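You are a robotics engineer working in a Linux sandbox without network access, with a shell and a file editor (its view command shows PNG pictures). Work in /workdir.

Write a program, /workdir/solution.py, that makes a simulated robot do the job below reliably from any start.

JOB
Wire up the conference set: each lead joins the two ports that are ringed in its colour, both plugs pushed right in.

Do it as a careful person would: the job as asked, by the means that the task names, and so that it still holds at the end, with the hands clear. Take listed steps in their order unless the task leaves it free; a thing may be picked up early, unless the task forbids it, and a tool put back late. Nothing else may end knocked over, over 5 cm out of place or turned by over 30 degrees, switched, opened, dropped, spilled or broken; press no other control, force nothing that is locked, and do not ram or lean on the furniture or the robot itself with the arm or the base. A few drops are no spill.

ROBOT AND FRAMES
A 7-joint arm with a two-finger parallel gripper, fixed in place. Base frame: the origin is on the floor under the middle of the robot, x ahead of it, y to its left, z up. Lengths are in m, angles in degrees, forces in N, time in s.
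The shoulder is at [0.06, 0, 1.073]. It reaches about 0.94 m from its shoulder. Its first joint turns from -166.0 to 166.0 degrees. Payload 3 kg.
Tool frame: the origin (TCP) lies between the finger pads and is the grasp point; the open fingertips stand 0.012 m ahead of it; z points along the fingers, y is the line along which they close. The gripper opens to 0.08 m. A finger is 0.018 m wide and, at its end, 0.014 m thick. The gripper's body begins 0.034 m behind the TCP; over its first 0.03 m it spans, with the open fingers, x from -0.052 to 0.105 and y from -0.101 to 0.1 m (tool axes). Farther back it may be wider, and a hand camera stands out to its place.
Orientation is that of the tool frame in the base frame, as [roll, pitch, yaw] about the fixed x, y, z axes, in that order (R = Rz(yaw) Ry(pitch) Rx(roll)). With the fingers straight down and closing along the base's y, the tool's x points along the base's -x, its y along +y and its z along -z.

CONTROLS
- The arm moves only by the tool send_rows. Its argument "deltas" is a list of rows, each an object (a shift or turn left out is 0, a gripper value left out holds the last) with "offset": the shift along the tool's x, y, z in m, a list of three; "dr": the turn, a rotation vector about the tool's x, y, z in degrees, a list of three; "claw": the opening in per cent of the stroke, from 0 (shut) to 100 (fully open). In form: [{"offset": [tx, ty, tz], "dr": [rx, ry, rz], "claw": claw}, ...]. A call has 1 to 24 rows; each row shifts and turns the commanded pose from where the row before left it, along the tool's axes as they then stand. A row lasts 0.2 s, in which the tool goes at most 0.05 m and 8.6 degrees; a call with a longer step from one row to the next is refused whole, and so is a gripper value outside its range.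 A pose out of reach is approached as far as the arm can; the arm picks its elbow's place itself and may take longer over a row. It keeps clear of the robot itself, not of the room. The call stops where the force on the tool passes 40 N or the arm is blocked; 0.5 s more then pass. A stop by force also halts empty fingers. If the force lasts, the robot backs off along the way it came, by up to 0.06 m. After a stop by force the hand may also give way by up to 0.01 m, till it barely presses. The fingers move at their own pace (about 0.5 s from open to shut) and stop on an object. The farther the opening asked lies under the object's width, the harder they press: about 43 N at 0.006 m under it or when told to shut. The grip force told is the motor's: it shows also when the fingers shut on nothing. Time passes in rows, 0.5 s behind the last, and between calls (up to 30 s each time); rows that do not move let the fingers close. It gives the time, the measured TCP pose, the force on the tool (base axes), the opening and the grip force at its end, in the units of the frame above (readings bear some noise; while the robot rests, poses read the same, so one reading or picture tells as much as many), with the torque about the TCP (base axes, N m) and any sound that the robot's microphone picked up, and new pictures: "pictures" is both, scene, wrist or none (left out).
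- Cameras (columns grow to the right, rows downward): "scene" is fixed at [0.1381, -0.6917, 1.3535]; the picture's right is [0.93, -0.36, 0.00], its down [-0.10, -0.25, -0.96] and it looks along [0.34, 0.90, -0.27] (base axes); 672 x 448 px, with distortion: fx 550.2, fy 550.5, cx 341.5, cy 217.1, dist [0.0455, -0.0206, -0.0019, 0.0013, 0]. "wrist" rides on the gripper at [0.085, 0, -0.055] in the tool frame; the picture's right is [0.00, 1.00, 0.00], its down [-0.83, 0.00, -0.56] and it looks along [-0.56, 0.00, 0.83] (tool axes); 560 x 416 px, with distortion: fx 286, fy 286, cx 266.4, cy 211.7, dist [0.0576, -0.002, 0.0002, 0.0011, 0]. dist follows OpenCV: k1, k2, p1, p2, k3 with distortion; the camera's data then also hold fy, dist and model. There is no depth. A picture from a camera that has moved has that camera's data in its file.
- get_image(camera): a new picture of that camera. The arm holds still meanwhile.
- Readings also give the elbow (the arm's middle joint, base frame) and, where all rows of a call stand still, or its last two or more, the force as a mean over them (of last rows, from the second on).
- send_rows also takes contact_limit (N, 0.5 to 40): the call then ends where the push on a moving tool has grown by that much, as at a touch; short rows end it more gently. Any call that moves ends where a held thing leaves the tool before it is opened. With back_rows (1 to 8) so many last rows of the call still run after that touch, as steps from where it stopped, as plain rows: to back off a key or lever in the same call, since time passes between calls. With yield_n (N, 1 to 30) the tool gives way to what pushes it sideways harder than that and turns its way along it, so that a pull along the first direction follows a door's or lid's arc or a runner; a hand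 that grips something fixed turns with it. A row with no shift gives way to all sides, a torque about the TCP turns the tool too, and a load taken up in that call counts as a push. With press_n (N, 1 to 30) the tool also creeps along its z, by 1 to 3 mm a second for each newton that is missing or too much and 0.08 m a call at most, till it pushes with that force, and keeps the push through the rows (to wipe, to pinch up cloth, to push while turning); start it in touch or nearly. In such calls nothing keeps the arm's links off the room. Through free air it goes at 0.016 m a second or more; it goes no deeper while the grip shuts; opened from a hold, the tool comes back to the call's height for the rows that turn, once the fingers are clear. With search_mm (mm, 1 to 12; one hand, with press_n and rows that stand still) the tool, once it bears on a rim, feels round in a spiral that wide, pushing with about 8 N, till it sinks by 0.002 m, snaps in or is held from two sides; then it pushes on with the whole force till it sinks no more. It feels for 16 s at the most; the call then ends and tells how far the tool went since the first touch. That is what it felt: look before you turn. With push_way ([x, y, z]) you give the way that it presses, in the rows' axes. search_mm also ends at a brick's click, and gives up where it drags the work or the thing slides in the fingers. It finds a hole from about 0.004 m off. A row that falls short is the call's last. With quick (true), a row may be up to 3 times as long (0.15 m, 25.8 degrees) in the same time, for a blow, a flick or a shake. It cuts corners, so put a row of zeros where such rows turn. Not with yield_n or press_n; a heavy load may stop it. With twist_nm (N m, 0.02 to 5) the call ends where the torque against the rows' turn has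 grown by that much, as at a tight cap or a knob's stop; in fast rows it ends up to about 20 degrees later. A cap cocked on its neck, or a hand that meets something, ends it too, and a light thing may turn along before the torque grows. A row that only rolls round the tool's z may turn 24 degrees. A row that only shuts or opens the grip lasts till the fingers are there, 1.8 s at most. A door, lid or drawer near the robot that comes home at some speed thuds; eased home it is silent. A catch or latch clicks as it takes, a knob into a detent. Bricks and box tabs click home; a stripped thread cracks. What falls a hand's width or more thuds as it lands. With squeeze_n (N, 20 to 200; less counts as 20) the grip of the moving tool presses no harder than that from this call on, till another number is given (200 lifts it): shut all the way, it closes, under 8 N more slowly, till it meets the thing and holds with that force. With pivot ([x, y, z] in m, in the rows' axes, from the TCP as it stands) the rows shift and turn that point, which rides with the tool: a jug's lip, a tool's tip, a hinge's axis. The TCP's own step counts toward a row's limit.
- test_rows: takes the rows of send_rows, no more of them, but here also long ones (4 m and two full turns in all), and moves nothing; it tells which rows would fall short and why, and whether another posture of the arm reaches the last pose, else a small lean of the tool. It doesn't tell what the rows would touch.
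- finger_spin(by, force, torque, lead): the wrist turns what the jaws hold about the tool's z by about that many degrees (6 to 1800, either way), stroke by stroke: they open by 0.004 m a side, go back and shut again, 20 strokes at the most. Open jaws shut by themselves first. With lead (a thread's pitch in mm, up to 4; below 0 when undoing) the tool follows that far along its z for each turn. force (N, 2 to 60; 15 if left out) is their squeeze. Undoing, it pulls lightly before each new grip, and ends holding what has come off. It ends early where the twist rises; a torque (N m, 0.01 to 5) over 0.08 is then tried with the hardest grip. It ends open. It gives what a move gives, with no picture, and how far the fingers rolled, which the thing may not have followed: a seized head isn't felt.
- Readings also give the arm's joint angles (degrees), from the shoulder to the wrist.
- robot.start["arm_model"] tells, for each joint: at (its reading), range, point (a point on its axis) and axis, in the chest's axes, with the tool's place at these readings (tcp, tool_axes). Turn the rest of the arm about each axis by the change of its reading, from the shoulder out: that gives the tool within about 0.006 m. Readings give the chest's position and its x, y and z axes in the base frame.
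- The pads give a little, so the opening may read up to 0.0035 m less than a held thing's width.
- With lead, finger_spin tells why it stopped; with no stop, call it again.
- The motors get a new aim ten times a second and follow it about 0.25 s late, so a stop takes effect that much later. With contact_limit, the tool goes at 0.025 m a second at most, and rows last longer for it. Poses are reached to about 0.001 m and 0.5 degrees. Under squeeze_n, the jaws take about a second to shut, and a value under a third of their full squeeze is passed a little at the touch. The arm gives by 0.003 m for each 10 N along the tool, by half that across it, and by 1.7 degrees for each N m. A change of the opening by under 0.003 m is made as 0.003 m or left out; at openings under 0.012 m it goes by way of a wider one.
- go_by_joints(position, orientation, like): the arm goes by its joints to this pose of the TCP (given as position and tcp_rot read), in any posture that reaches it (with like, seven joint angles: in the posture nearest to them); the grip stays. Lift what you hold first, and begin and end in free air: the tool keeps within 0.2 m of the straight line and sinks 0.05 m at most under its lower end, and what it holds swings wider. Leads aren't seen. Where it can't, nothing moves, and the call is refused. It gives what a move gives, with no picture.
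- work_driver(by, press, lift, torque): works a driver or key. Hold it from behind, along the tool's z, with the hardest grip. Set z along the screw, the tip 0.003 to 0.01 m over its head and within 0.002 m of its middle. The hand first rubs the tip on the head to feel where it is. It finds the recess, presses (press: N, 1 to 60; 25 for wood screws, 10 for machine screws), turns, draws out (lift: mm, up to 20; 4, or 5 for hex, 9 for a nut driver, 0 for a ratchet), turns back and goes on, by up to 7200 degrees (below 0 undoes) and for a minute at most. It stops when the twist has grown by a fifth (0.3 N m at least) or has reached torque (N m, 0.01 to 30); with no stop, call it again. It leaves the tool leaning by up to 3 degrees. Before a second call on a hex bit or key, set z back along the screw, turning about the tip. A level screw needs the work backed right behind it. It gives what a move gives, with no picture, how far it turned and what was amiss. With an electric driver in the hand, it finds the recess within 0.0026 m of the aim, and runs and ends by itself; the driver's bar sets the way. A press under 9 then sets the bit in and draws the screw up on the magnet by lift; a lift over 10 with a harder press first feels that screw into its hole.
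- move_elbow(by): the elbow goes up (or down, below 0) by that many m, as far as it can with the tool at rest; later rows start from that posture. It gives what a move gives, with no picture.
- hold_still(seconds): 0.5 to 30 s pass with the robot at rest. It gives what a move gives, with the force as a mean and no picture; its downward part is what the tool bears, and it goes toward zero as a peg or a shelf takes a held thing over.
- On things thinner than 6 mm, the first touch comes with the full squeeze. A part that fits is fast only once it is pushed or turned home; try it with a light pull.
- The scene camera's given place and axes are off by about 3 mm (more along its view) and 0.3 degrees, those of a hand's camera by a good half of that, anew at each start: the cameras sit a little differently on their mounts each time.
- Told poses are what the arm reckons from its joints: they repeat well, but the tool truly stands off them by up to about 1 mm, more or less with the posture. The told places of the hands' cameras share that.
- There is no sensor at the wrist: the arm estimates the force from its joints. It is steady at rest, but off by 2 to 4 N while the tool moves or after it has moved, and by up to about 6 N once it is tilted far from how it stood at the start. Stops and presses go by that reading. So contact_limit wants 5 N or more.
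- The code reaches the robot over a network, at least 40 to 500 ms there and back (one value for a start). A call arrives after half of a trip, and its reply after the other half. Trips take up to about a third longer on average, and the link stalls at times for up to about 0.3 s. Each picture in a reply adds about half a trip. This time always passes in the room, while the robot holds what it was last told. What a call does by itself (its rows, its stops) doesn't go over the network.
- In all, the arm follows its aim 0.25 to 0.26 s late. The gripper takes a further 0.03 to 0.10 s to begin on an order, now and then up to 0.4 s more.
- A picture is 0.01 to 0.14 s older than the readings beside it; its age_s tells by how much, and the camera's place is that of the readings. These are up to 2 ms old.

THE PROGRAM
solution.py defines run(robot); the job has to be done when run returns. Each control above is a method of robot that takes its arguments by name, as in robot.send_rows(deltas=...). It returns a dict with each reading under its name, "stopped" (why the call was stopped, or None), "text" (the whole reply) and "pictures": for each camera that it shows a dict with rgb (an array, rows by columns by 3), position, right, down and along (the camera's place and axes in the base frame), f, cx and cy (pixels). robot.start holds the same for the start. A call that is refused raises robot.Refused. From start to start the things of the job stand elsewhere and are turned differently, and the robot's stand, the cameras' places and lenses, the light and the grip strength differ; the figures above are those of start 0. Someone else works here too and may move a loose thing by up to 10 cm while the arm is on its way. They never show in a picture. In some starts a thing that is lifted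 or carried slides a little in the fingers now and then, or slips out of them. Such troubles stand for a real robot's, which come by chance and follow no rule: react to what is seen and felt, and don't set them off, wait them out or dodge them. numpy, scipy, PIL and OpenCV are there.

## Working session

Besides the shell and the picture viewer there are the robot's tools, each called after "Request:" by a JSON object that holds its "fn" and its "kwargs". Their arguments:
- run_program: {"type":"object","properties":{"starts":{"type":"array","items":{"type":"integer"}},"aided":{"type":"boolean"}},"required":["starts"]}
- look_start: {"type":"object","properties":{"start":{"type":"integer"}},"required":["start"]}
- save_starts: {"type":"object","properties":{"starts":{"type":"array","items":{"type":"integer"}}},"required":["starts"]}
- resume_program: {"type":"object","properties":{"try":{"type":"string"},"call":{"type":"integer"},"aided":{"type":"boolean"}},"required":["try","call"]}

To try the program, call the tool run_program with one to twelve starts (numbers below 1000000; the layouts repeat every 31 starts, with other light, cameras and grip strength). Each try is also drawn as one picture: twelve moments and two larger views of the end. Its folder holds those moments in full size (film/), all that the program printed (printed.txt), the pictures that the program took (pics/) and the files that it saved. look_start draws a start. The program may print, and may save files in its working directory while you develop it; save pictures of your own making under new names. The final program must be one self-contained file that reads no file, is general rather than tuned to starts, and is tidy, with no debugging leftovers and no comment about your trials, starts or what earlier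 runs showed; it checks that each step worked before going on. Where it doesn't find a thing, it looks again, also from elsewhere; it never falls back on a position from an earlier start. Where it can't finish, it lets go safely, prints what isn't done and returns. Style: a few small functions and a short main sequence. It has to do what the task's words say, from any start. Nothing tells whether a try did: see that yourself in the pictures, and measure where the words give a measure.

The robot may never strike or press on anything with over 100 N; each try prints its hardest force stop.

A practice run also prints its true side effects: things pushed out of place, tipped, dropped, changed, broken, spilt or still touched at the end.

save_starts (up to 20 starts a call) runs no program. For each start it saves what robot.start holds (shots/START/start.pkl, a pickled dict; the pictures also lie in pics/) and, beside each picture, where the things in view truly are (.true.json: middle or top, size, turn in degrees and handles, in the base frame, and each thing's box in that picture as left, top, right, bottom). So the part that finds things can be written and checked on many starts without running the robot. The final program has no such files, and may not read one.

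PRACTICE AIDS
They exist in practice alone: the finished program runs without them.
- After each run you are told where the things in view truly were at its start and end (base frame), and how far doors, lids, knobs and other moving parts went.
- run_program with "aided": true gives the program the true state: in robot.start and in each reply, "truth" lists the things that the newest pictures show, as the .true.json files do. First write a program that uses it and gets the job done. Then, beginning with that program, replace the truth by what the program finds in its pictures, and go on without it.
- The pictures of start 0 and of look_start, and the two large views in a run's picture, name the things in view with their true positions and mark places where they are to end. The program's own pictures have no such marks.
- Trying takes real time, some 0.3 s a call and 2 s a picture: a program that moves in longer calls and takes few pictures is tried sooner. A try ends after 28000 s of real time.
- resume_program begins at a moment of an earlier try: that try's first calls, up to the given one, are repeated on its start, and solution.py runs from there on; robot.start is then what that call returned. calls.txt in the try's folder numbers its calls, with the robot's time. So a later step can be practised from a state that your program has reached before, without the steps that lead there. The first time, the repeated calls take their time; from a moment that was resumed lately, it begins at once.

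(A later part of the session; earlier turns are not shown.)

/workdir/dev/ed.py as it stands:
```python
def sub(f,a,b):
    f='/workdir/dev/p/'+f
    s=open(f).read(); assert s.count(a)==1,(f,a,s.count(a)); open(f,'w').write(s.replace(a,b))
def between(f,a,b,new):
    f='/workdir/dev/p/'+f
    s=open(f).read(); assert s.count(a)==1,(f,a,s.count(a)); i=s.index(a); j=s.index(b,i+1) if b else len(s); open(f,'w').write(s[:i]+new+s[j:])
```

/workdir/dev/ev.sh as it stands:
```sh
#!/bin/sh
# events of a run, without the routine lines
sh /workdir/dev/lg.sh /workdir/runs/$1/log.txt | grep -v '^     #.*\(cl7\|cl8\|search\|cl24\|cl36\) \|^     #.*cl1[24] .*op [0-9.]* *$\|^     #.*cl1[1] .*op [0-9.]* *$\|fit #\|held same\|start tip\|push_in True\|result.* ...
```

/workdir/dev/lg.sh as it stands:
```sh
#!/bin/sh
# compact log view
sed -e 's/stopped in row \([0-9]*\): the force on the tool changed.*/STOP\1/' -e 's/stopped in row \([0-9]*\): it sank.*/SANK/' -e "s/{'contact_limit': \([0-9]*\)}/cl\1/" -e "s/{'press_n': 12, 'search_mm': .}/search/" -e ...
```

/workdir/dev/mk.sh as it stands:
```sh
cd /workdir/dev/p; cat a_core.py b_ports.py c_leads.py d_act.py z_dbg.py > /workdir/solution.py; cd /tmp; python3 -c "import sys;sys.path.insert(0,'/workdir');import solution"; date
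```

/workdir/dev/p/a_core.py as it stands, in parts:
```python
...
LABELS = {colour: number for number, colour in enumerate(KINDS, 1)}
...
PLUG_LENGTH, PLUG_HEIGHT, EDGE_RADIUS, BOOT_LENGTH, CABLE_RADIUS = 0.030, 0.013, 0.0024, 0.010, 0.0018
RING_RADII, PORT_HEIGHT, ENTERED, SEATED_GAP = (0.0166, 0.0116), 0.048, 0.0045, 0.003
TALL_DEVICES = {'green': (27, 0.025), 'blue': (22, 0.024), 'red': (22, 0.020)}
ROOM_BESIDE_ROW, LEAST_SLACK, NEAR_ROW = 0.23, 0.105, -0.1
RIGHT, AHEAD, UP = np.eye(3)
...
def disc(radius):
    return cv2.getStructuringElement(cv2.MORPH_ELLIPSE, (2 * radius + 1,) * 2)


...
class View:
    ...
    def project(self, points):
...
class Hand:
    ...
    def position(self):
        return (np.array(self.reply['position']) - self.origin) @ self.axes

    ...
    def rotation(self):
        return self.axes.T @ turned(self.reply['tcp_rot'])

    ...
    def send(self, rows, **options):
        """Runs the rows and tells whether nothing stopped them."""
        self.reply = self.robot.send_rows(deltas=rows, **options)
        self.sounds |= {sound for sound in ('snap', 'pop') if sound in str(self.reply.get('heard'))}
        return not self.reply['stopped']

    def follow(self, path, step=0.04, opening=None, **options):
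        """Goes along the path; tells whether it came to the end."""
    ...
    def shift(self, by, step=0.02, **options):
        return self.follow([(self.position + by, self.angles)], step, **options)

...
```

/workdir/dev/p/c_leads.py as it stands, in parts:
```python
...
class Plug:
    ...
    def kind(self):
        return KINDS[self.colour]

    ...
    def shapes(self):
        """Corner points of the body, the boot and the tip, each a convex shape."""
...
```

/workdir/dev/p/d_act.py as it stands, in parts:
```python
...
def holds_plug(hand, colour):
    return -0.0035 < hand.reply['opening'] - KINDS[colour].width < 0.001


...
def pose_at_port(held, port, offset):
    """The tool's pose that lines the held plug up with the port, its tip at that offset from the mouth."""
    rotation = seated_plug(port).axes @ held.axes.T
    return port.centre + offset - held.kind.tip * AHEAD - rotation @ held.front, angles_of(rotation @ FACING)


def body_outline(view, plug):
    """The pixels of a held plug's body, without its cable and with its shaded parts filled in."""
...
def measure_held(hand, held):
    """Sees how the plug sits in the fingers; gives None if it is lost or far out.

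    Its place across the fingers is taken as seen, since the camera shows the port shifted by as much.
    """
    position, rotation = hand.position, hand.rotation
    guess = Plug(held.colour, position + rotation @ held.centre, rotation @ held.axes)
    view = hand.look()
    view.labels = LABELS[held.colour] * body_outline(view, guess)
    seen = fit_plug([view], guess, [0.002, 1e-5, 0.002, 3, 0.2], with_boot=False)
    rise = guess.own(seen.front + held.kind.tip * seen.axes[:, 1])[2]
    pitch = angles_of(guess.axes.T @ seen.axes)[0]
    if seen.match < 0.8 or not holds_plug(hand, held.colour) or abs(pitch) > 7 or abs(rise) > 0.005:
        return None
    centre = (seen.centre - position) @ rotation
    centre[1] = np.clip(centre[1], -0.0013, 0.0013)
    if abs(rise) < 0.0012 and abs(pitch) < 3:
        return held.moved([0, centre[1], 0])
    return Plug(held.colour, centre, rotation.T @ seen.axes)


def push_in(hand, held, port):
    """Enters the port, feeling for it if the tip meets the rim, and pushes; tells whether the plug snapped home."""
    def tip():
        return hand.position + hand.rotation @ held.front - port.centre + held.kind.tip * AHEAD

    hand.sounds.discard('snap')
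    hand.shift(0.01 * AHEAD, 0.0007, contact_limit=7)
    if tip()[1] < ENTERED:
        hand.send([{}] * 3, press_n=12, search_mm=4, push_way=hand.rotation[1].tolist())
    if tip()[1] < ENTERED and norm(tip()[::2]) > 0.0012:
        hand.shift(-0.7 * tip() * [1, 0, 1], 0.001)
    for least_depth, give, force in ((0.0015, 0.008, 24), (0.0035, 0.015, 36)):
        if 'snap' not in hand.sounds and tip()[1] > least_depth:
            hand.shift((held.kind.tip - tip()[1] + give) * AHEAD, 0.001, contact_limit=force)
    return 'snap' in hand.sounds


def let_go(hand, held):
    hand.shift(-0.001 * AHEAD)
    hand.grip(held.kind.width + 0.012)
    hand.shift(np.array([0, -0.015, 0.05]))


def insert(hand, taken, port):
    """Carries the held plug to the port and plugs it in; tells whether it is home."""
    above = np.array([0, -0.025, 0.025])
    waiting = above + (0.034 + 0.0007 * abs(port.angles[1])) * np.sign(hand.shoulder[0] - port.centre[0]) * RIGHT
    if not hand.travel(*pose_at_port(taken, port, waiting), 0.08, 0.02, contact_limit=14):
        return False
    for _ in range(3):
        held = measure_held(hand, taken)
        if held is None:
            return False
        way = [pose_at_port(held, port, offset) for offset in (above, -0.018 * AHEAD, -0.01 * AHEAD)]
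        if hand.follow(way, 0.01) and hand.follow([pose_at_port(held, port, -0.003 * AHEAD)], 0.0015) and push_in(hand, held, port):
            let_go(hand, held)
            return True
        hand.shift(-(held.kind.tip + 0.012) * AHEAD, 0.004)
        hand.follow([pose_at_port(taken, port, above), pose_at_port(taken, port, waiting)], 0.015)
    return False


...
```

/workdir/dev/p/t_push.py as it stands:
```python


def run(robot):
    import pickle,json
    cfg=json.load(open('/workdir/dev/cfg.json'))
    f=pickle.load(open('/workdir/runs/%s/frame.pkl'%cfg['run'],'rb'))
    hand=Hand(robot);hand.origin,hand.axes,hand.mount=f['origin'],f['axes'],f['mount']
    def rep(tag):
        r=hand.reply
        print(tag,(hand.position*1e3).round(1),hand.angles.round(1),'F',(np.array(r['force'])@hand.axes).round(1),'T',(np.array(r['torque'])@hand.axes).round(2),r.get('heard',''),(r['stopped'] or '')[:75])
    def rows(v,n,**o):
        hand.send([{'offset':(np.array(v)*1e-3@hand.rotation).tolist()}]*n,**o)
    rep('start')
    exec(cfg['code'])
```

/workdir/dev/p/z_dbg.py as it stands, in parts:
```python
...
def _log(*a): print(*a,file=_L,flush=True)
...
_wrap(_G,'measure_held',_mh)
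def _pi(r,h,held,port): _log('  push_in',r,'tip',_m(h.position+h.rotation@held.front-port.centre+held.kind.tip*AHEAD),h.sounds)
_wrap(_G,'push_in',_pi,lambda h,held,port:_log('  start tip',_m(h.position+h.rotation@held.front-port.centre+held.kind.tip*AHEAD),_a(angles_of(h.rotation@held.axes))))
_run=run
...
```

```bash
cd /workdir/dev; for k in 0.45 0.0; do sed -i "s/saturation > [0-9.]* \* np.median/saturation > $k * np.median/" p/d_act.py; echo == $k; python3 t13.py 1e-5 '015_*' '017_*' | cut -c1-100 | tail -16; done
```

```text
== 0.45
015_start19:006 p tilt 27 pitch -6.7/-2 z -0.9/-0.2 tip -3.9/-1.1 match 0.99 misfit 49 x -0.8 y -0.0
015_start22:002 p tilt 27 pitch -5.3/0 z -0.8/0.2 tip -3.1/0.4 match 0.99 misfit 48 x -0.2 y 0.4
017_start1:004 p tilt 27 pitch -3.2/-50 z -6.3/-10.3 tip -7.7/-32.0 match 0.99 misfit 118 x 0.2 y -1
017_start1:005 p tilt 27 pitch -8.2/-1 z -0.9/0.5 tip -4.5/0.0 match 0.99 misfit 46 x -0.4 y 0.1
017_start16:002 p tilt 27 pitch -7.4/-0 z -0.6/-0.0 tip -3.8/-0.1 match 0.98 misfit 47 x -0.2 y 1.6
017_start19:004 p tilt 27 pitch -8.7/-4 z -0.9/-0.1 tip -4.7/-1.8 match 0.98 misfit 39 x -0.5 y 1.4
blue 0 27 pitch err -0.0±0.6 tip err 0.0±0.5 z err 0.0±0.4 x -0.0±0.2 misfit 83.7±24.9 match 0.99
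blue 1 30 pitch err 0.4±0.6 tip err -0.1±0.4 z err -0.2±0.4 x 0.1±0.2 misfit 62.7±25.3 match 0.98
green 0 26 pitch err -0.7±0.9 tip err -0.4±0.5 z err -0.0±0.5 x 0.0±0.2 misfit 76.1±17.1 match 0.99
green 1 49 pitch err 0.4±0.6 tip err 0.2±0.5 z err 0.0±0.4 x 0.0±0.3 misfit 31.0±5.1 match 0.96
purple 0 30 pitch err -0.9±0.6 tip err -0.1±0.6 z err 0.3±0.5 x -0.0±0.2 misfit 68.9±17.1 match 0.99
purple 1 33 pitch err -1.8±2.2 tip err -0.9±1.3 z err -0.1±0.5 x -0.0±0.2 misfit 44.4±12.5 match 0.9
red 0 22 pitch err -0.6±1.0 tip err -0.2±0.5 z err 0.1±0.4 x -0.1±0.2 misfit 76.5±17.5 match 0.99
red 1 26 pitch err -0.7±0.6 tip err -0.3±0.5 z err 0.0±0.4 x -0.1±0.3 misfit 47.0±14.5 match 0.99
yellow 0 49 pitch err 0.0±1.1 tip err 0.3±0.5 z err 0.3±0.6 x -0.1±0.2 misfit 99.1±34.4 match 0.98
yellow 1 4 pitch err 0.1±0.6 tip err 0.1±0.1 z err 0.1±0.4 x -0.0±0.2 misfit 67.5±13.4 match 0.99
== 0.0
017_start1:004 p tilt 27 pitch -3.2/-50 z -6.3/-10.3 tip -7.7/-32.0 match 0.99 misfit 128 x 0.2 y -1
017_start1:005 p tilt 27 pitch -8.2/-1 z -0.9/0.5 tip -4.5/0.0 match 0.99 misfit 47 x -0.4 y 0.1
blue 0 27 pitch err 0.1±0.6 tip err 0.1±0.5 z err 0.0±0.4 x 0.1±0.2 misfit 138.1±38.9 match 0.99
blue 1 30 pitch err 1.1±0.6 tip err 0.3±0.3 z err -0.1±0.4 x 0.2±0.3 misfit 98.5±50.6 match 0.99
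green 0 26 pitch err -0.5±0.8 tip err -0.2±0.5 z err 0.0±0.5 x -0.0±0.2 misfit 78.1±18.9 match 0.99
green 1 49 pitch err 0.4±0.6 tip err 0.2±0.5 z err 0.0±0.4 x 0.0±0.3 misfit 31.7±5.5 match 0.96
purple 0 30 pitch err -0.8±0.6 tip err -0.0±0.6 z err 0.3±0.5 x -0.0±0.2 misfit 73.2±19.3 match 0.99
purple 1 33 pitch err -0.4±1.4 tip err -0.1±0.9 z err 0.0±0.5 x -0.0±0.2 misfit 49.1±12.3 match 0.99
red 0 22 pitch err -0.6±1.0 tip err -0.2±0.5 z err 0.1±0.4 x -0.1±0.2 misfit 82.4±18.9 match 0.99
red 1 26 pitch err -0.6±0.5 tip err -0.3±0.5 z err 0.0±0.4 x -0.1±0.3 misfit 47.9±14.6 match 0.99
yellow 0 49 pitch err 0.0±1.1 tip err 0.3±0.5 z err 0.3±0.6 x -0.1±0.2 misfit 111.9±40.0 match 0.98
yellow 1 4 pitch err 0.1±0.6 tip err 0.1±0.1 z err 0.1±0.4 x -0.0±0.2 misfit 70.2±14.1 match 0.99
```

```bash
cd /workdir/dev; python3 - <<'E'
from ed import *
between('d_act.py','def body_outline(view, plug):','def measure_held','''def body_outline(view, plug):
    """The pixels of a held plug's body, without its cable and with its shaded parts filled in."""
    corners = view.project(plug.shapes()[0]).round().astype(np.int32)
    expected = cv2.fillConvexPoly(np.zeros_like(view.labels), cv2.convexHull(corners), 1)
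    body = cv2.dilate(expected, np.ones((61, 9), np.uint8)) & (view.labels == LABELS[plug.colour])
    band = np.ones((3, int(0.33 * np.ptp(corners[:, 0])) * 2 + 1), np.uint8)
    for operation, kernel in ((cv2.MORPH_OPEN, disc(2)), (cv2.MORPH_CLOSE, disc(3)), (cv2.MORPH_OPEN, band)):
        body = cv2.morphologyEx(body, operation, kernel)
    if body.any():
        cv2.fillConvexPoly(body, cv2.convexHull(cv2.findNonZero(body)), 1)
    return cv2.dilate(body, disc(1))


''')
E
cd ..; sh dev/lg.sh runs/017_start19/log.txt | awk '/== connect the yellow port of its/,/== result/' | grep '^     #' | cut -c1-110;  sh dev/lg.sh runs/017_start10/log.txt | awk '/== connect the yellow port of its/,/== result/' | grep '^     #' | cut -c1-110
```

```text
     #309 cl8 (221.2 -117.2 15.0) F [1.0 1.5 0.1] op 30.9   
     #311 cl14 (103.4 -57.7 81.4) F [-0.7 2.4 -0.9] op 17.9   
     #315 cl7 (138.1 -30.5 56.4) F [-0.3 -0.3 -1.5] op 17.9  STOP12
     #316 search (138.5 -26.4 57.1) F [0.8 -0.9 -0.6] op 17.9  SANK
     #317 cl24 (138.6 -25.5 57.3) F [0.5 0.5 1.3] op 17.9  STOP9
     #318 cl36 (138.9 -25.3 57.5) F [-3.6 -5.7 2.9] op 17.9  STOP12
     #324 cl7 (138.3 -30.7 56.4) F [1.5 -1.0 -2.6] op 17.9  STOP12
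     #325 search (138.8 -26.9 56.6) F [0.9 -1.2 0.9] op 17.9  SANK
     #326 cl24 (139.2 -25.7 56.8) F [-0.1 -3.6 1.5] op 17.9  STOP11
     #327 cl36 (138.9 -21.3 56.8) F [-2.5 -7.0 2.7] op 17.9 snap STOP18
     #265 cl12 (274.7 -80.8 33.9) F [-1.6 0.0 -1.8] op 0.0   
     #266 cl7 (275.2 -81.4 19.5) F [-2.7 0.9 -0.3] op 0.0   
     #267 cl11 (290.4 -124.3 19.4) F [-2.7 1.7 -0.2] op 0.0   
     #269 cl12 (282.2 -100.3 79.8) F [-0.1 -0.3 -0.9] op 0.0   
     #279 cl8 (297.1 -140.1 15.1) F [-1.7 0.7 1.0] op 24.0   
     #281 cl14 (158.8 -51.9 82.5) F [-1.4 -0.8 -0.7] op 18.0   
     #285 cl7 (193.7 -26.9 56.9) F [-2.7 0.8 1.9] op 18.0  STOP6
     #286 search (193.5 -21.0 57.6) F [-2.5 -0.4 0.3] op 18.0  SANK
     #287 cl24 (193.5 -20.9 57.8) F [-5.5 -4.7 2.5] op 18.0  STOP9
     #288 cl36 (193.6 -19.3 57.7) F [-6.1 -4.6 1.8] op 18.0  LIMIT 40
     #294 cl7 (193.3 -25.1 57.1) F [-1.1 -0.5 -2.5] op 18.0  STOP13
     #295 search (193.8 -21.2 56.9) F [-1.7 -0.1 0.1] op 18.0  SANK
     #296 cl24 (193.9 -20.2 57.2) F [-4.5 -3.4 2.3] op 18.0  STOP10
     #297 cl36 (193.9 -15.8 57.1) F [-5.1 -5.8 0.5] op 18.0 snap LIMIT 42
```

```bash
cd /workdir; python3 - <<'E'
import json
json.dump(dict(run='017_start10',code='''
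for v in (1,1.5,2,3,4):
    rows([0,v,0],int(20/v),);rep(v);print('   ',hand.reply['stopped'])
'''),open('/workdir/dev/cfg.json','w'))
E
cat dev/p/a_core.py dev/p/t_push.py > solution.py; sed -i "s/(r\['stopped'\] or '')\[:75\]/''/" solution.py
```

```text
(no output)
```

Request:
{"fn": "resume_program", "kwargs": {"try": "017_start10", "call": 287}}

```text
start 10: the program ran to its end; ended at 549 s after 5 calls; force stops 7, the hardest at 48 N; side effects: cs yellow b is still touched; picture: runs/019_start10/film.png
truly, at the start (base frame, m): green lead middle [0.244, 0.344, 0.928]; green plug middle [0.1, 0.517, 0.932], turned 40.0 degrees; green plug middle [0.388, 0.171, 0.932], turned -140.0 degrees; blue lead middle [0.598, -0.038, 0.929]; blue plug middle [0.468, 0.117, 0.932], turned 40.0 degrees; blue plug middle [0.728, -0.193, 0.932], turned -140.0 degrees; red lead middle [0.254, 0.417, 0.929]; red plug middle [0.137, 0.567, 0.932], turned 38.0 degrees; red plug middle [0.37, 0.267, 0.932], turned -142.0 degrees; yellow lead middle [0.601, 0.086, 0.928]; yellow plug middle [0.468, 0.276, 0.932], turned 42.0 degrees; yellow plug middle [0.723, -0.111, 0.932], turned -137.0 degrees; purple lead middle [0.515, 0.171, 0.929]; purple plug middle [0.326, 0.353, 0.932], turned 44.0 degrees; purple plug middle [0.713, -0.002, 0.932], turned -133.0 degrees
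truly, at the end (base frame, m): green lead middle [0.263, 0.368, 0.94]; green plug middle [0.102, 0.516, 0.932], turned 38.0 degrees; green plug middle [0.45, 0.331, 0.974], turned -49.0 degrees; blue lead middle [0.505, 0.12, 0.951]; blue plug middle [0.512, 0.257, 0.974], turned -49.0 degrees; blue plug middle [0.644, 0.107, 0.974], turned -49.0 degrees; red lead middle [0.33, 0.322, 0.942]; red plug middle [0.209, 0.459, 0.932], turned 30.0 degrees; red plug middle [0.482, 0.295, 0.974], turned -49.0 degrees; yellow lead middle [0.559, 0.053, 0.947]; yellow plug middle [0.545, 0.222, 0.974], turned -50.0 degrees; yellow plug middle [0.725, 0.018, 0.974], turned -47.0 degrees; purple lead middle [0.614, -0.012, 0.945]; purple plug middle [0.575, 0.185, 0.974], turned -49.0 degrees; purple plug middle [0.803, -0.073, 0.974], turned -49.0 degrees; white cupboard right key middle [0.435, 0.064, 0.856], turned to 0.0 degrees (shut 0.0, open 90.0)
truly, parts that move: white cupboard right key turns from 0 (shut) to 90 (open) degrees: 0 at the start, 0 to 0 on the way, 0 at the end
start [193.5 -21.   57.7] [7.7 0.7 0.6] F [-5.5 -4.7  2.5] T [ 0.31 -0.29  0.07]  
1 [193.8 -19.4  57.8] [7.5 1.  0.7] F [-6.1 -4.6  1.8] T [ 0.28 -0.36  0.11]  
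    stopped in row 15: the force on the tool passed its limit at 40 N (the readings are from after the stop); the commanded pose is now the measured one
1.5 [193.9 -19.2  57.8] [6.9 1.3 0.7] F [-5.6 -6.   3. ] T [ 0.3  -0.27  0.12]  
    stopped in row 10: the force on the tool passed its limit at 44 N (the readings are from after the stop); the commanded pose is now the measured one
2 [194.  -19.   57.9] [6.2 1.5 0.8] F [-5.3 -5.8  2.8] T [ 0.28 -0.23  0.13]  
    stopped in row 7: the force on the tool passed its limit at 43 N (the readings are from after the stop); the commanded pose is now the measured one
3 [194.  -19.   57.6] [5.6 1.8 0.9] F [-6.1 -6.3  2.6] T [ 0.22 -0.26  0.13]  
    stopped in row 5: the force on the tool passed its limit at 44 N (the readings are from after the stop); the commanded pose is now the measured one
4 [193.8 -14.9  57.1] [5.  2.  1.1] F [-0.4  5.6 -1.2] T [0.32 0.03 0.14] snap 
    stopped in row 5: the force on the tool passed its limit at 48 N (the readings are from after the stop); the commanded pose is now the measured one
```

```bash
cd /workdir; python3 - <<'E'
import json
json.dump(dict(run='017_start10',code='''
hand.follow([(hand.position-[0,0.0007,0],[10,0,0])]);rep('level')
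for i in range(6):
    rows([0,1,0],2);rep(i)
    if hand.reply['stopped'] or hand.sounds: break
print(hand.reply['stopped'])
'''),open('/workdir/dev/cfg.json','w'))
E
```

```text
(no output)
```

Request:
{"fn": "resume_program", "kwargs": {"try": "017_start10", "call": 287}}

```text
start 10: the program ran to its end; ended at 544 s after 6 calls; force stops 0; side effects: cs yellow b is still touched; picture: runs/020_start10/film.png
truly, at the start (base frame, m): green lead middle [0.244, 0.344, 0.928]; green plug middle [0.1, 0.517, 0.932], turned 40.0 degrees; green plug middle [0.388, 0.171, 0.932], turned -140.0 degrees; blue lead middle [0.598, -0.038, 0.929]; blue plug middle [0.468, 0.117, 0.932], turned 40.0 degrees; blue plug middle [0.728, -0.193, 0.932], turned -140.0 degrees; red lead middle [0.254, 0.417, 0.929]; red plug middle [0.137, 0.567, 0.932], turned 38.0 degrees; red plug middle [0.37, 0.267, 0.932], turned -142.0 degrees; yellow lead middle [0.601, 0.086, 0.928]; yellow plug middle [0.468, 0.276, 0.932], turned 42.0 degrees; yellow plug middle [0.723, -0.111, 0.932], turned -137.0 degrees; purple lead middle [0.515, 0.171, 0.929]; purple plug middle [0.326, 0.353, 0.932], turned 44.0 degrees; purple plug middle [0.713, -0.002, 0.932], turned -133.0 degrees
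truly, at the end (base frame, m): green lead middle [0.263, 0.368, 0.94]; green plug middle [0.102, 0.516, 0.932], turned 38.0 degrees; green plug middle [0.45, 0.331, 0.974], turned -49.0 degrees; blue lead middle [0.505, 0.12, 0.951]; blue plug middle [0.512, 0.257, 0.974], turned -49.0 degrees; blue plug middle [0.644, 0.107, 0.974], turned -49.0 degrees; red lead middle [0.33, 0.322, 0.942]; red plug middle [0.209, 0.459, 0.932], turned 30.0 degrees; red plug middle [0.482, 0.295, 0.974], turned -49.0 degrees; yellow lead middle [0.558, 0.053, 0.947]; yellow plug middle [0.545, 0.222, 0.974], turned -50.0 degrees; yellow plug middle [0.725, 0.018, 0.974], turned -49.0 degrees; purple lead middle [0.614, -0.012, 0.945]; purple plug middle [0.575, 0.185, 0.974], turned -49.0 degrees; purple plug middle [0.803, -0.073, 0.974], turned -49.0 degrees; white cupboard right key middle [0.435, 0.064, 0.856], turned to 0.0 degrees (shut 0.0, open 90.0)
truly, parts that move: white cupboard right key turns from 0 (shut) to 90 (open) degrees: 0 at the start, 0 to 0 on the way, 0 at the end
start [193.5 -21.   57.7] [7.7 0.7 0.6] F [-5.5 -4.7  2.5] T [ 0.31 -0.29  0.07]  
level [193.2 -21.3  56.9] [10.1  0.1 -0. ] F [-4.3 -3.2 -2.3] T [0.25 0.04 0.22]  
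0 [193.2 -21.3  56.9] [10.1  0.1 -0. ] F [-4.7 -7.1 -1.4] T [0.27 0.03 0.22]  
1 [193.3 -21.2  56.9] [10.   0.2 -0. ] F [ -6.1 -14.5   1.2] T [0.25 0.04 0.25]  
2 [193.3 -21.   57. ] [ 9.8  0.2 -0. ] F [ -8.5 -20.8   2.5] T [0.2  0.03 0.33]  
3 [193.4 -19.6  57.1] [ 9.8  0.2 -0. ] F [ -8.3 -20.8   2.5] T [ 0.11 -0.01  0.3 ]  
4 [193.2 -16.4  56.9] [9.8 0.2 0.1] F [ -7.1 -17.9   1.1] T [0.17 0.17 0.3 ] snap 
None
```

```bash
cd /workdir/dev; python3 - <<'E'
from ed import *
between('d_act.py','def push_in(hand, held, port):','def let_go','''def push_in(hand, held, port, search_mm=2):
    """Enters the port, feeling for it if the tip meets the rim, and pushes; tells whether the plug snapped home.

    The hand sags a little at each stop, so it is lined up anew before each harder push.
    """
    mouth, angles = pose_at_port(held, port, np.zeros(3))
    hand.sounds.discard('snap')
    hand.shift(0.01 * AHEAD, 0.0007, contact_limit=7)
    if hand.position[1] - mouth[1] < ENTERED:
        hand.send([{}] * 3, press_n=12, search_mm=search_mm, push_way=hand.rotation[1].tolist())
    for least_depth, give, step, force in PUSHES:
        depth = hand.position[1] - mouth[1]
        if 'snap' in hand.sounds or not least_depth < depth < held.kind.tip + 0.003:
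            break
        line = mouth + np.clip(hand.position - mouth, -0.0007, 0.0007) * [1, 0, 1]
        hand.follow([(line + (depth - 0.0005) * AHEAD, angles)], 0.002)
        hand.follow([(line + (held.kind.tip + give) * AHEAD, angles)], step, contact_limit=force)
    return 'snap' in hand.sounds


''')
sub('a_core.py','TALL_DEVICES =','PUSHES = [(0.0015, 0.008, 0.001, 24), (0.0025, 0.015, 0.001, 36), (0.004, 0.016, 0.004, 40)]\nTALL_DEVICES =')
sub('a_core.py','0.048, 0.0045, 0.003','0.048, 0.0045, 0.0035')
sub('d_act.py','''    for _ in range(3):
        held = measure_held(hand, taken)
        if held is None:
            return False
''','''    for search_mm in (2, 3, 4):
        held = measure_held(hand, taken) or (taken if search_mm == 2 else None)
        if held is None or not holds_plug(hand, taken.colour):
            return False
''')
sub('d_act.py','''    if seen.match < 0.8 or not holds_plug(hand, held.colour) or abs''','''    if seen.match < 0.8 or abs''')
sub('d_act.py','0.0015) and push_in(hand, held, port):','0.0015) and push_in(hand, held, port, search_mm):')
sub('z_dbg.py','def _pi(r,h,held,port):','def _pi(r,h,held,port,*a):')
sub('z_dbg.py',"lambda h,held,port:_log('  start tip'","lambda h,held,port,*a:_log('  start tip'")
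E
sh mk.sh; cd ..; sh dev/ev.sh 017_start1 | grep -v 'pick_up True\|cl1[12]' | sed -n '10,60p'; sh dev/ev.sh 017_start16 | grep -B3 -A9 PEEL; sh dev/ev.sh 017_start2 | grep -B4 -A6 'SHORT'
```

```text
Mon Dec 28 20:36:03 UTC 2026
  found #98 (338.1 -90.9 8.7) [-1.7 0.0 -76.2] 
  grasp None
  nudge cost 0.53 hook tilt 20 at (334.2 -72.1 19.4) by (0.0 -38.0 0.0) plan 3
  found #110 (339.9 -123.9 7.9) [-3.0 0.0 -87.6] 
  grasp cost 0.18 open 25 at (331.8 -124.2 19.7) [24.0 0.0 -87.6]
    held CORRECTED 
  push_in False tip (-0.2 4.8 3.2) set()
  push_in False tip (-2.2 21.0 1.9) set()
    held CORRECTED 
  push_in False tip (1.5 20.5 -0.6) set()
  found #159 (383.1 -118.8) [-13.9] 
  grasp cost 0.27 open 25 at (381.0 -127.3 17.8) [27.0 0.0 -13.9]
== connect the purple port of the hub 2.5  #175 t370
  found #183 (40.6 -96.8) [73.5] 
  grasp cost 0.79 open 21 at (44.9 -99.7 17.8) [10.0 -8.0 73.5]
    held CORRECTED 
== connect the red port of the hub 2.5  #198 t419
  found #214 (-87.4 -88.8) [-107.5] 
  grasp None
  nudge cost 0.81 hook tilt 20 at (-95.0 -69.4 19.4) by (-15.0 -37.4 0.0) plan 7
  found #226 (-99.4 -124.4) [-112.3] 
  grasp cost 0.41 open 25 at (-104.0 -122.5 17.9) [10.0 -0.0 -112.3]
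== connect the green port of the hub 2.5  #240 t500
  found #248 (-64.5 -150.4) [-102.7] 
  grasp cost 0.09 open 25 at (-68.9 -149.4 14.9) [10.0 0.0 -102.7]
== connect the blue port of its device 2.5  #262 t542
  found #270 (514.2 -155.9) [-91.4] 
  grasp None
  nudge cost 3.31 PEEL tilt 38 at (429.3 -150.5 30.2) by (-0.0 -45.0 -0.0) plan 10
  found #280 (514.0 -155.9) [-91.6] 
  grasp None
  nudge cost 3.32 PEEL tilt 38 at (427.8 -150.5 30.2) by (-0.0 -45.0 -0.0) plan 11
  found #290 (514.3 -155.8) [-91.4] 
  grasp None
  nudge cost 3.29 PEEL tilt 38 at (431.7 -150.5 30.2) by (-0.0 -45.0 -0.0) plan 12
  found #300 (514.3 -155.9) [-91.4] 
  grasp None
  nudge cost 3.28 PEEL tilt 38 at (432.3 -150.5 30.2) by (-0.0 -45.0 -0.0) plan 13
  found #310 (514.5 -155.9) [-91.3] 
  grasp None
  nudge cost 3.31 PEEL tilt 38 at (429.1 -150.5 30.2) by (-0.0 -45.0 -0.0) plan 14
  found #320 (514.4 -155.8) [-91.3] 
  grasp None
  nudge cost 3.33 PEEL tilt 38 at (427.0 -150.5 30.2) by (-0.0 -45.0 -0.0) plan 15
== result the blue port of its device False
== connect the blue port of the hub 2.5  #324 t672
  found #332 (108.1 -143.8) [88.2] 
  grasp cost 0.09 open 31 at (112.6 -143.9 14.9) [10.0 0.0 88.2]
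== connect the yellow port of its device 2.5  #346 t725
  found #354 (473.7 -129.7) [-87.1] 
  grasp cost 0.43 open 31 at (468.7 -130.8 17.9) [10.0 4.0 -87.1]
== connect the red port of the hub 2.5  #141 t295
  found #157 (-87.2 -14.5) [-84.6] 
  grasp None
  nudge cost 3.62 PEEL tilt 38 at (-211.3 -18.5 30.2) by (-0.0 -45.0 -0.0) plan 4
  found #169 (-93.2 -33.6) [-64.2] 
  grasp None
  nudge cost 2.14 hook tilt 30 at (-111.2 -25.3 19.9) by (30.0 -73.1 0.0) plan 5
  found #181 (-89.4 -112.8) [-108.1] 
  grasp None
  nudge cost 2.04 drag tilt 0 at (-89.4 -112.8 25.0) by (66.0 -26.6 0.0) plan 6
     #185 {'press_n': 6} (-24.6 -138.7 24.4) F [-4.1 1.2 5.2] op 0.0   
  found #193 (-44.9 -127.6) [-106.9] 
  grasp None
  found #112 (199.4 -126.8) [-105.9] 
  grasp cost 0.27 open 25 at (191.6 -124.6 19.0) [22.0 0.0 -105.9]
  pick_up True op 12.0 plan 4
     #118 cl14 (267.3 -67.3 81.1) F [-7.0 -2.2 1.2] op 12.0  STOP16
  TRAVEL SHORT (-28.8 -8.6 -4.7) [0.0 0.6 -20.1] to (296.1 -58.7 85.9) [22.0 0.0 0.0] [-26.6 30.8 17.6 92.2 5.8 40.2 -37.8]
  found #134 (218.2 -132.3) [-52.4] 
  grasp cost 0.43 open 25 at (216.3 -133.8 17.5) [22.0 0.0 -52.4]
  pick_up True op 12.0 plan 5
== connect the purple port of the hub 2.5  #149 t282
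  found #157 (-124.7 -68.8) [78.6] 
  grasp None
```

```bash
cd /workdir && wc -l dev/p/*.py && cat dev/p/a_core.py
```

```text
  286 dev/p/a_core.py
  178 dev/p/b_ports.py
  180 dev/p/c_leads.py
  520 dev/p/d_act.py
   17 dev/p/t_j7.py
   14 dev/p/t_push.py
   19 dev/p/t_survey.py
  108 dev/p/z_dbg.py
 1322 total
"""Wires up the conference set: each lead joins the two ports ringed in its colour.

All work is done in the row's frame: x runs to the right along the devices, y points at them
(their faces are the plane y = 0) and z is the height over the cupboard's top.
Angles are (tilt, roll, yaw) in degrees; at zero the fingers point down and the hand faces the row.
"""
import itertools
from dataclasses import dataclass

import cv2
import numpy as np
from scipy import ndimage
from scipy.optimize import least_squares
from scipy.spatial.transform import Rotation


@dataclass(frozen=True)
class Kind:
    """What the plugs of one lead are like."""
    hue: float
    hue_span: float
    width: float
    tip: float
    round_tip: bool


KINDS = {
    'red': Kind(2, 16, 0.013, 0.014, True),
    'yellow': Kind(50, 11, 0.019, 0.013, False),
    'green': Kind(130, 30, 0.013, 0.014, True),
    'blue': Kind(221, 16, 0.019, 0.009, False),
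    'purple': Kind(272, 24, 0.013, 0.010, True),
}
LABELS = {colour: number for number, colour in enumerate(KINDS, 1)}
HIDDEN = len(LABELS) + 1
PLUG_LENGTH, PLUG_HEIGHT, EDGE_RADIUS, BOOT_LENGTH, CABLE_RADIUS = 0.030, 0.013, 0.0024, 0.010, 0.0018
RING_RADII, PORT_HEIGHT, ENTERED, SEATED_GAP = (0.0166, 0.0116), 0.048, 0.0045, 0.0035
PUSHES = [(0.0015, 0.008, 0.001, 24), (0.0025, 0.015, 0.001, 36), (0.004, 0.016, 0.004, 40)]
TALL_DEVICES = {'green': (27, 0.025), 'blue': (22, 0.024), 'red': (22, 0.020)}
ROOM_BESIDE_ROW, LEAST_SLACK, NEAR_ROW = 0.23, 0.105, -0.1

RIGHT, AHEAD, UP = np.eye(3)
FACING = np.array([[0., -1., 0.], [-1., 0., 0.], [0., 0., -1.]])
FLAT_IN_HAND = np.array([[0., 1., 0.], [-1., 0., 0.], [0., 0., 1.]])
STROKE, FINGER_THICKNESS = 0.08, 0.014
FINGER_HEEL = np.array([0.009, 0., 0.012])
CAMERA_PLACE = np.array([0.085, 0., -0.055])
FREE_ROWS = 300
HAND_BOXES = np.array([
    [[-0.022, -0.101, -0.064], [0.022, 0.101, -0.034]],
    [[-0.032, -0.101, -0.100], [0.032, 0.101, -0.055]],
    [[-0.052, -0.015, -0.084], [0.000, 0.015, -0.044]],
    [[0.066, -0.022, -0.090], [0.093, 0.022, -0.050]],
    [[0.066, -0.022, -0.090], [0.105, 0.022, -0.065]],
])
HAND_CORNERS = np.array([corner for box in HAND_BOXES for corner in itertools.product(*box.T)])
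WRIST_BACK, WRIST_ASIDE, EASY_STRETCH, EASY_TWIST = 0.207, 0.088, 0.703, 115


def turned(angles):
    return Rotation.from_euler('xyz', angles, degrees=True).as_matrix()


def attitude(angles):
    return turned(angles) @ FACING


def angles_of(axes):
    return Rotation.from_matrix(axes).as_euler('xyz', degrees=True)


def norm(vectors):
    return np.linalg.norm(vectors, axis=-1)


# ---------------------------------------------------------------- pictures

def disc(radius):
    return cv2.getStructuringElement(cv2.MORPH_ELLIPSE, (2 * radius + 1,) * 2)


def colour_labels(rgb):
    """Gives each pixel the label of the lead colour that it shows, or 0."""
    sample = rgb[::4, ::4].reshape(-1, 3).astype(np.float32) + 1
    top = sample.max(1)
    grey = (top < 245) & (sample.min(1) > 0.65 * top)
    white = np.ones(3)
    if grey.any():
        sample = sample[grey & (top >= np.percentile(top[grey], 70))]
        white = np.median(sample / sample.mean(1, keepdims=True), 0)
    image = cv2.GaussianBlur((rgb / white).astype(np.float32), (0, 0), 0.6)
    hue, saturation, value = cv2.split(cv2.cvtColor(image, cv2.COLOR_RGB2HSV))
    chroma = saturation * value
    purity = chroma / (value + 10)
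    labels = np.zeros(hue.shape, np.uint8)
    around = np.ones((5, 5), np.uint8)
    for colour, kind in KINDS.items():
        own = (np.abs((hue - kind.hue + 180) % 360 - 180) < kind.hue_span) & (chroma > 5)
        purest, strongest = cv2.dilate(purity * own, around), cv2.dilate(chroma * own, around)
        floor = 0.3 if kind.hue < 90 else 0.22
        labels[own & (purest > floor) & ((chroma > 0.5 * strongest) | (purity > 0.85 * purest))] = LABELS[colour]
    return labels


class View:
    """One picture with its colour labels and its camera's place."""

    def __init__(self, picture):
        self.picture = picture
        self.labels = colour_labels(picture['rgb'])
        self.lens = np.array([[picture['f'], 0, picture['cx']],
                              [0, picture.get('fy', picture['f']), picture['cy']], [0, 0, 1]])
        self.distortion = np.array(picture.get('dist', np.zeros(5)), float)
        self.told_origin = self.origin = np.array(picture['position'], float)
        self.told_axes = self.axes = np.array([picture[key] for key in ('right', 'down', 'along')], float)

    def place(self, origin, axes, mount):
        """Expresses the camera in the given frame, with its mount's shift and turn put right."""
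        self.origin = (self.told_origin + mount[:3] @ self.told_axes - origin) @ axes
        self.axes = Rotation.from_rotvec(mount[3:]).as_matrix().T @ self.told_axes @ axes
        return self

    def depth(self, points):
        return (points - self.origin) @ self.axes[2]

    def project(self, points):
        seen = (points - self.origin) @ self.axes.T
        x, y = (np.clip(seen[..., i] / np.maximum(seen[..., 2], 1e-3), -2, 2) for i in (0, 1))
        k1, k2, p1, p2, k3 = self.distortion
        r2 = x * x + y * y
        scale = 1 + r2 * (k1 + r2 * (k2 + r2 * k3))
        bent = np.stack([x * scale + 2 * p1 * x * y + p2 * (r2 + 2 * x * x),
                         y * scale + 2 * p2 * x * y + p1 * (r2 + 2 * y * y)], -1)
        return bent * self.lens.diagonal()[:2] + self.lens[:2, 2]

    def rays(self, pixels):
        """Unit rays through the pixels, in the camera's axes."""
        flat = cv2.undistortPoints(np.reshape(pixels, (-1, 1, 2)).astype(float), self.lens, self.distortion)[:, 0]
        rays = np.c_[flat, np.ones(len(flat))]
        return rays / norm(rays)[:, None]

    def on_plane(self, rays, axis, level):
        ways = rays @ self.axes
        return self.origin + ways * ((level - self.origin[axis]) / ways[:, axis])[:, None]

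    def covered(self, label):
        """The pixels that other colours cover, with their blurred edges."""
        others = ((self.labels > 0) & (self.labels != label)).astype(np.uint8)
        return (cv2.dilate(others, disc(2)) > 0) & (self.labels != label)

    def thickness(self, label):
        """For each pixel, the angle to the edge of its patch of that colour, bridged under crossing cables."""
        own = (self.labels == label).astype(np.uint8)
        own |= self.covered(label) & cv2.morphologyEx(own, cv2.MORPH_CLOSE, disc(9))
        distance = cv2.distanceTransform(own, cv2.DIST_L2, cv2.DIST_MASK_PRECISE)
        return cv2.GaussianBlur(distance, (0, 0), 0.7) / np.float32(self.lens[0, 0])


# ---------------------------------------------------------------- the arm

class Hand:
    """The arm, its gripper and its camera, worked in the row's frame."""

    def __init__(self, robot):
        self.robot = robot
        self.reply = robot.start
        self.origin, self.axes = np.zeros(3), turned([0, 0, -90])
        self.mount = np.zeros(6)
        self.left_bound = -np.inf
        self.sounds = set()

    @property
    def position(self):
        return (np.array(self.reply['position']) - self.origin) @ self.axes

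    @property
    def rotation(self):
        return self.axes.T @ turned(self.reply['tcp_rot'])

    @property
    def angles(self):
        return angles_of(self.rotation @ FACING)

    @property
    def shoulder(self):
        start = self.robot.start
        return (np.add(start['chest position'], start['arm_model']['point'][1]) - self.origin) @ self.axes

    def reaches(self, position, angles):
        """Whether the hand stays by the row at this pose, and the arm isn't fully stretched."""
        axes = attitude(angles)
        span = position - WRIST_BACK * axes[:, 2] - self.shoulder
        stretch = np.hypot(norm(np.cross(span, axes[:, 2])) - WRIST_ASIDE, span @ axes[:, 2])
        return stretch < EASY_STRETCH and position[0] + (HAND_CORNERS @ axes[0]).min() > self.left_bound

    def twist(self, position, angles):
        """About how far the last joint is turned at this pose."""
        span = position - WRIST_BACK * attitude(angles)[:, 2] - self.shoulder
        return np.degrees(np.arctan2(-span[0], span[1])) - angles[2]

    def within_reach(self, position, angles):
        """The place, drawn along the row towards the robot as far as the arm needs."""
        inward = np.sign(self.shoulder[0] - position[0]) * RIGHT
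        places = [position + aside * inward for aside in np.arange(0, 0.1, 0.005)]
        return next((place for place in places if self.reaches(place, angles)), places[-1])

    def poses(self, path, step):
        """The path of places and angles, cut into poses that lie one row apart."""
        poses = [(self.position, self.rotation)]
        for goal, angles in path:
            position, rotation = poses[-1]
            turn = Rotation.from_matrix(rotation.T @ attitude(angles)).as_rotvec()
            count = int(np.ceil(max(norm(goal - position) / step, np.degrees(norm(turn)) / 8, 0.5)))
            poses += [(position + part * (goal - position), rotation @ Rotation.from_rotvec(part * turn).as_matrix())
                      for part in np.arange(1, count + 1) / count]
        return poses

    def send(self, rows, **options):
        """Runs the rows and tells whether nothing stopped them."""
        self.reply = self.robot.send_rows(deltas=rows, **options)
        self.sounds |= {sound for sound in ('snap', 'pop') if sound in str(self.reply.get('heard'))}
        return not self.reply['stopped']

    def follow(self, path, step=0.04, opening=None, **options):
        """Goes along the path; tells whether it came to the end."""
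        poses = self.poses(path, step)
        rows = [{'offset': ((goal - position) @ rotation).tolist(),
                 'dr': Rotation.from_matrix(rotation.T @ axes).as_rotvec(degrees=True).tolist()}
                for (position, rotation), (goal, axes) in zip(poses, poses[1:])]
        if opening is not None:
            rows[0]['claw'] = 100 * opening / STROKE
        return all(self.send(rows[first:first + 24], **options) and norm(self.position - poses[:first + 25][-1][0]) < 0.01
                   for first in range(0, len(rows), 24))

    def shift(self, by, step=0.02, **options):
        return self.follow([(self.position + by, self.angles)], step, **options)

    def rise(self, by, step=0.02, **options):
        return self.follow([(self.within_reach(self.position + by * UP, self.angles), self.angles)], step, **options)

    def grip(self, opening):
        self.send([{'claw': 100 * opening / STROKE}])

    def is_at(self, position, angles):
        return norm(self.position - position) < 0.004 and np.abs(self.angles - angles).max() < 2

    def route(self, position, angles, height):
        """A path that rises to the height, keeps the hand off the row and within reach, and ends at the pose."""
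        first, last = np.r_[self.position, self.angles], np.r_[position, angles]
        first[2], last[2] = max(first[2], height), max(last[2], height)
        count = int(max(1, np.ceil(np.abs(last - first)[3:].max() / 16)))
        path = []
        for pose in np.linspace(first, last, count + 1):
            if pose[2] < 0.22:
                pose[1] = min(pose[1], -0.015 - (HAND_CORNERS @ attitude(pose[3:])[1]).max())
            path.append((self.within_reach(pose[:3], pose[3:]), pose[3:]))
        return path + [(np.asarray(position), angles)]

    def travel(self, position, angles, height=0.11, step=0.045, **options):
        """Goes to the pose over everything on the top; tells whether it got there."""
        for _ in range(2):
            self.follow(self.route(position, angles, height), step, **options)
            if self.reply['stopped'] or self.is_at(position, angles):
                break
        return self.is_at(position, angles)

    def look(self):
        picture = self.robot.get_image(camera='wrist')['pictures']['wrist']
        return View(picture).place(self.origin, self.axes, self.mount)

    def look_from(self, camera, tilt, yaw=0, opening=None):
        """Looks from a camera place; where that is too far, from nearer by and leaning towards it."""
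        inward = np.sign(self.shoulder[0] - camera[0])
        for aside in np.arange(0, 0.2, 0.01):
            angles = [tilt, inward * np.degrees(np.arctan2(aside, 0.2)), yaw]
            position = camera + inward * aside * RIGHT - attitude(angles) @ CAMERA_PLACE
            if self.reaches(position, angles):
                break
        self.travel(position, angles, opening=opening)
        return self.look()

    def glance(self, x):
        """A slanting look at the leads and the faces around x."""
        return self.look_from(np.array([x, -0.28, 0.17]), 16)
```

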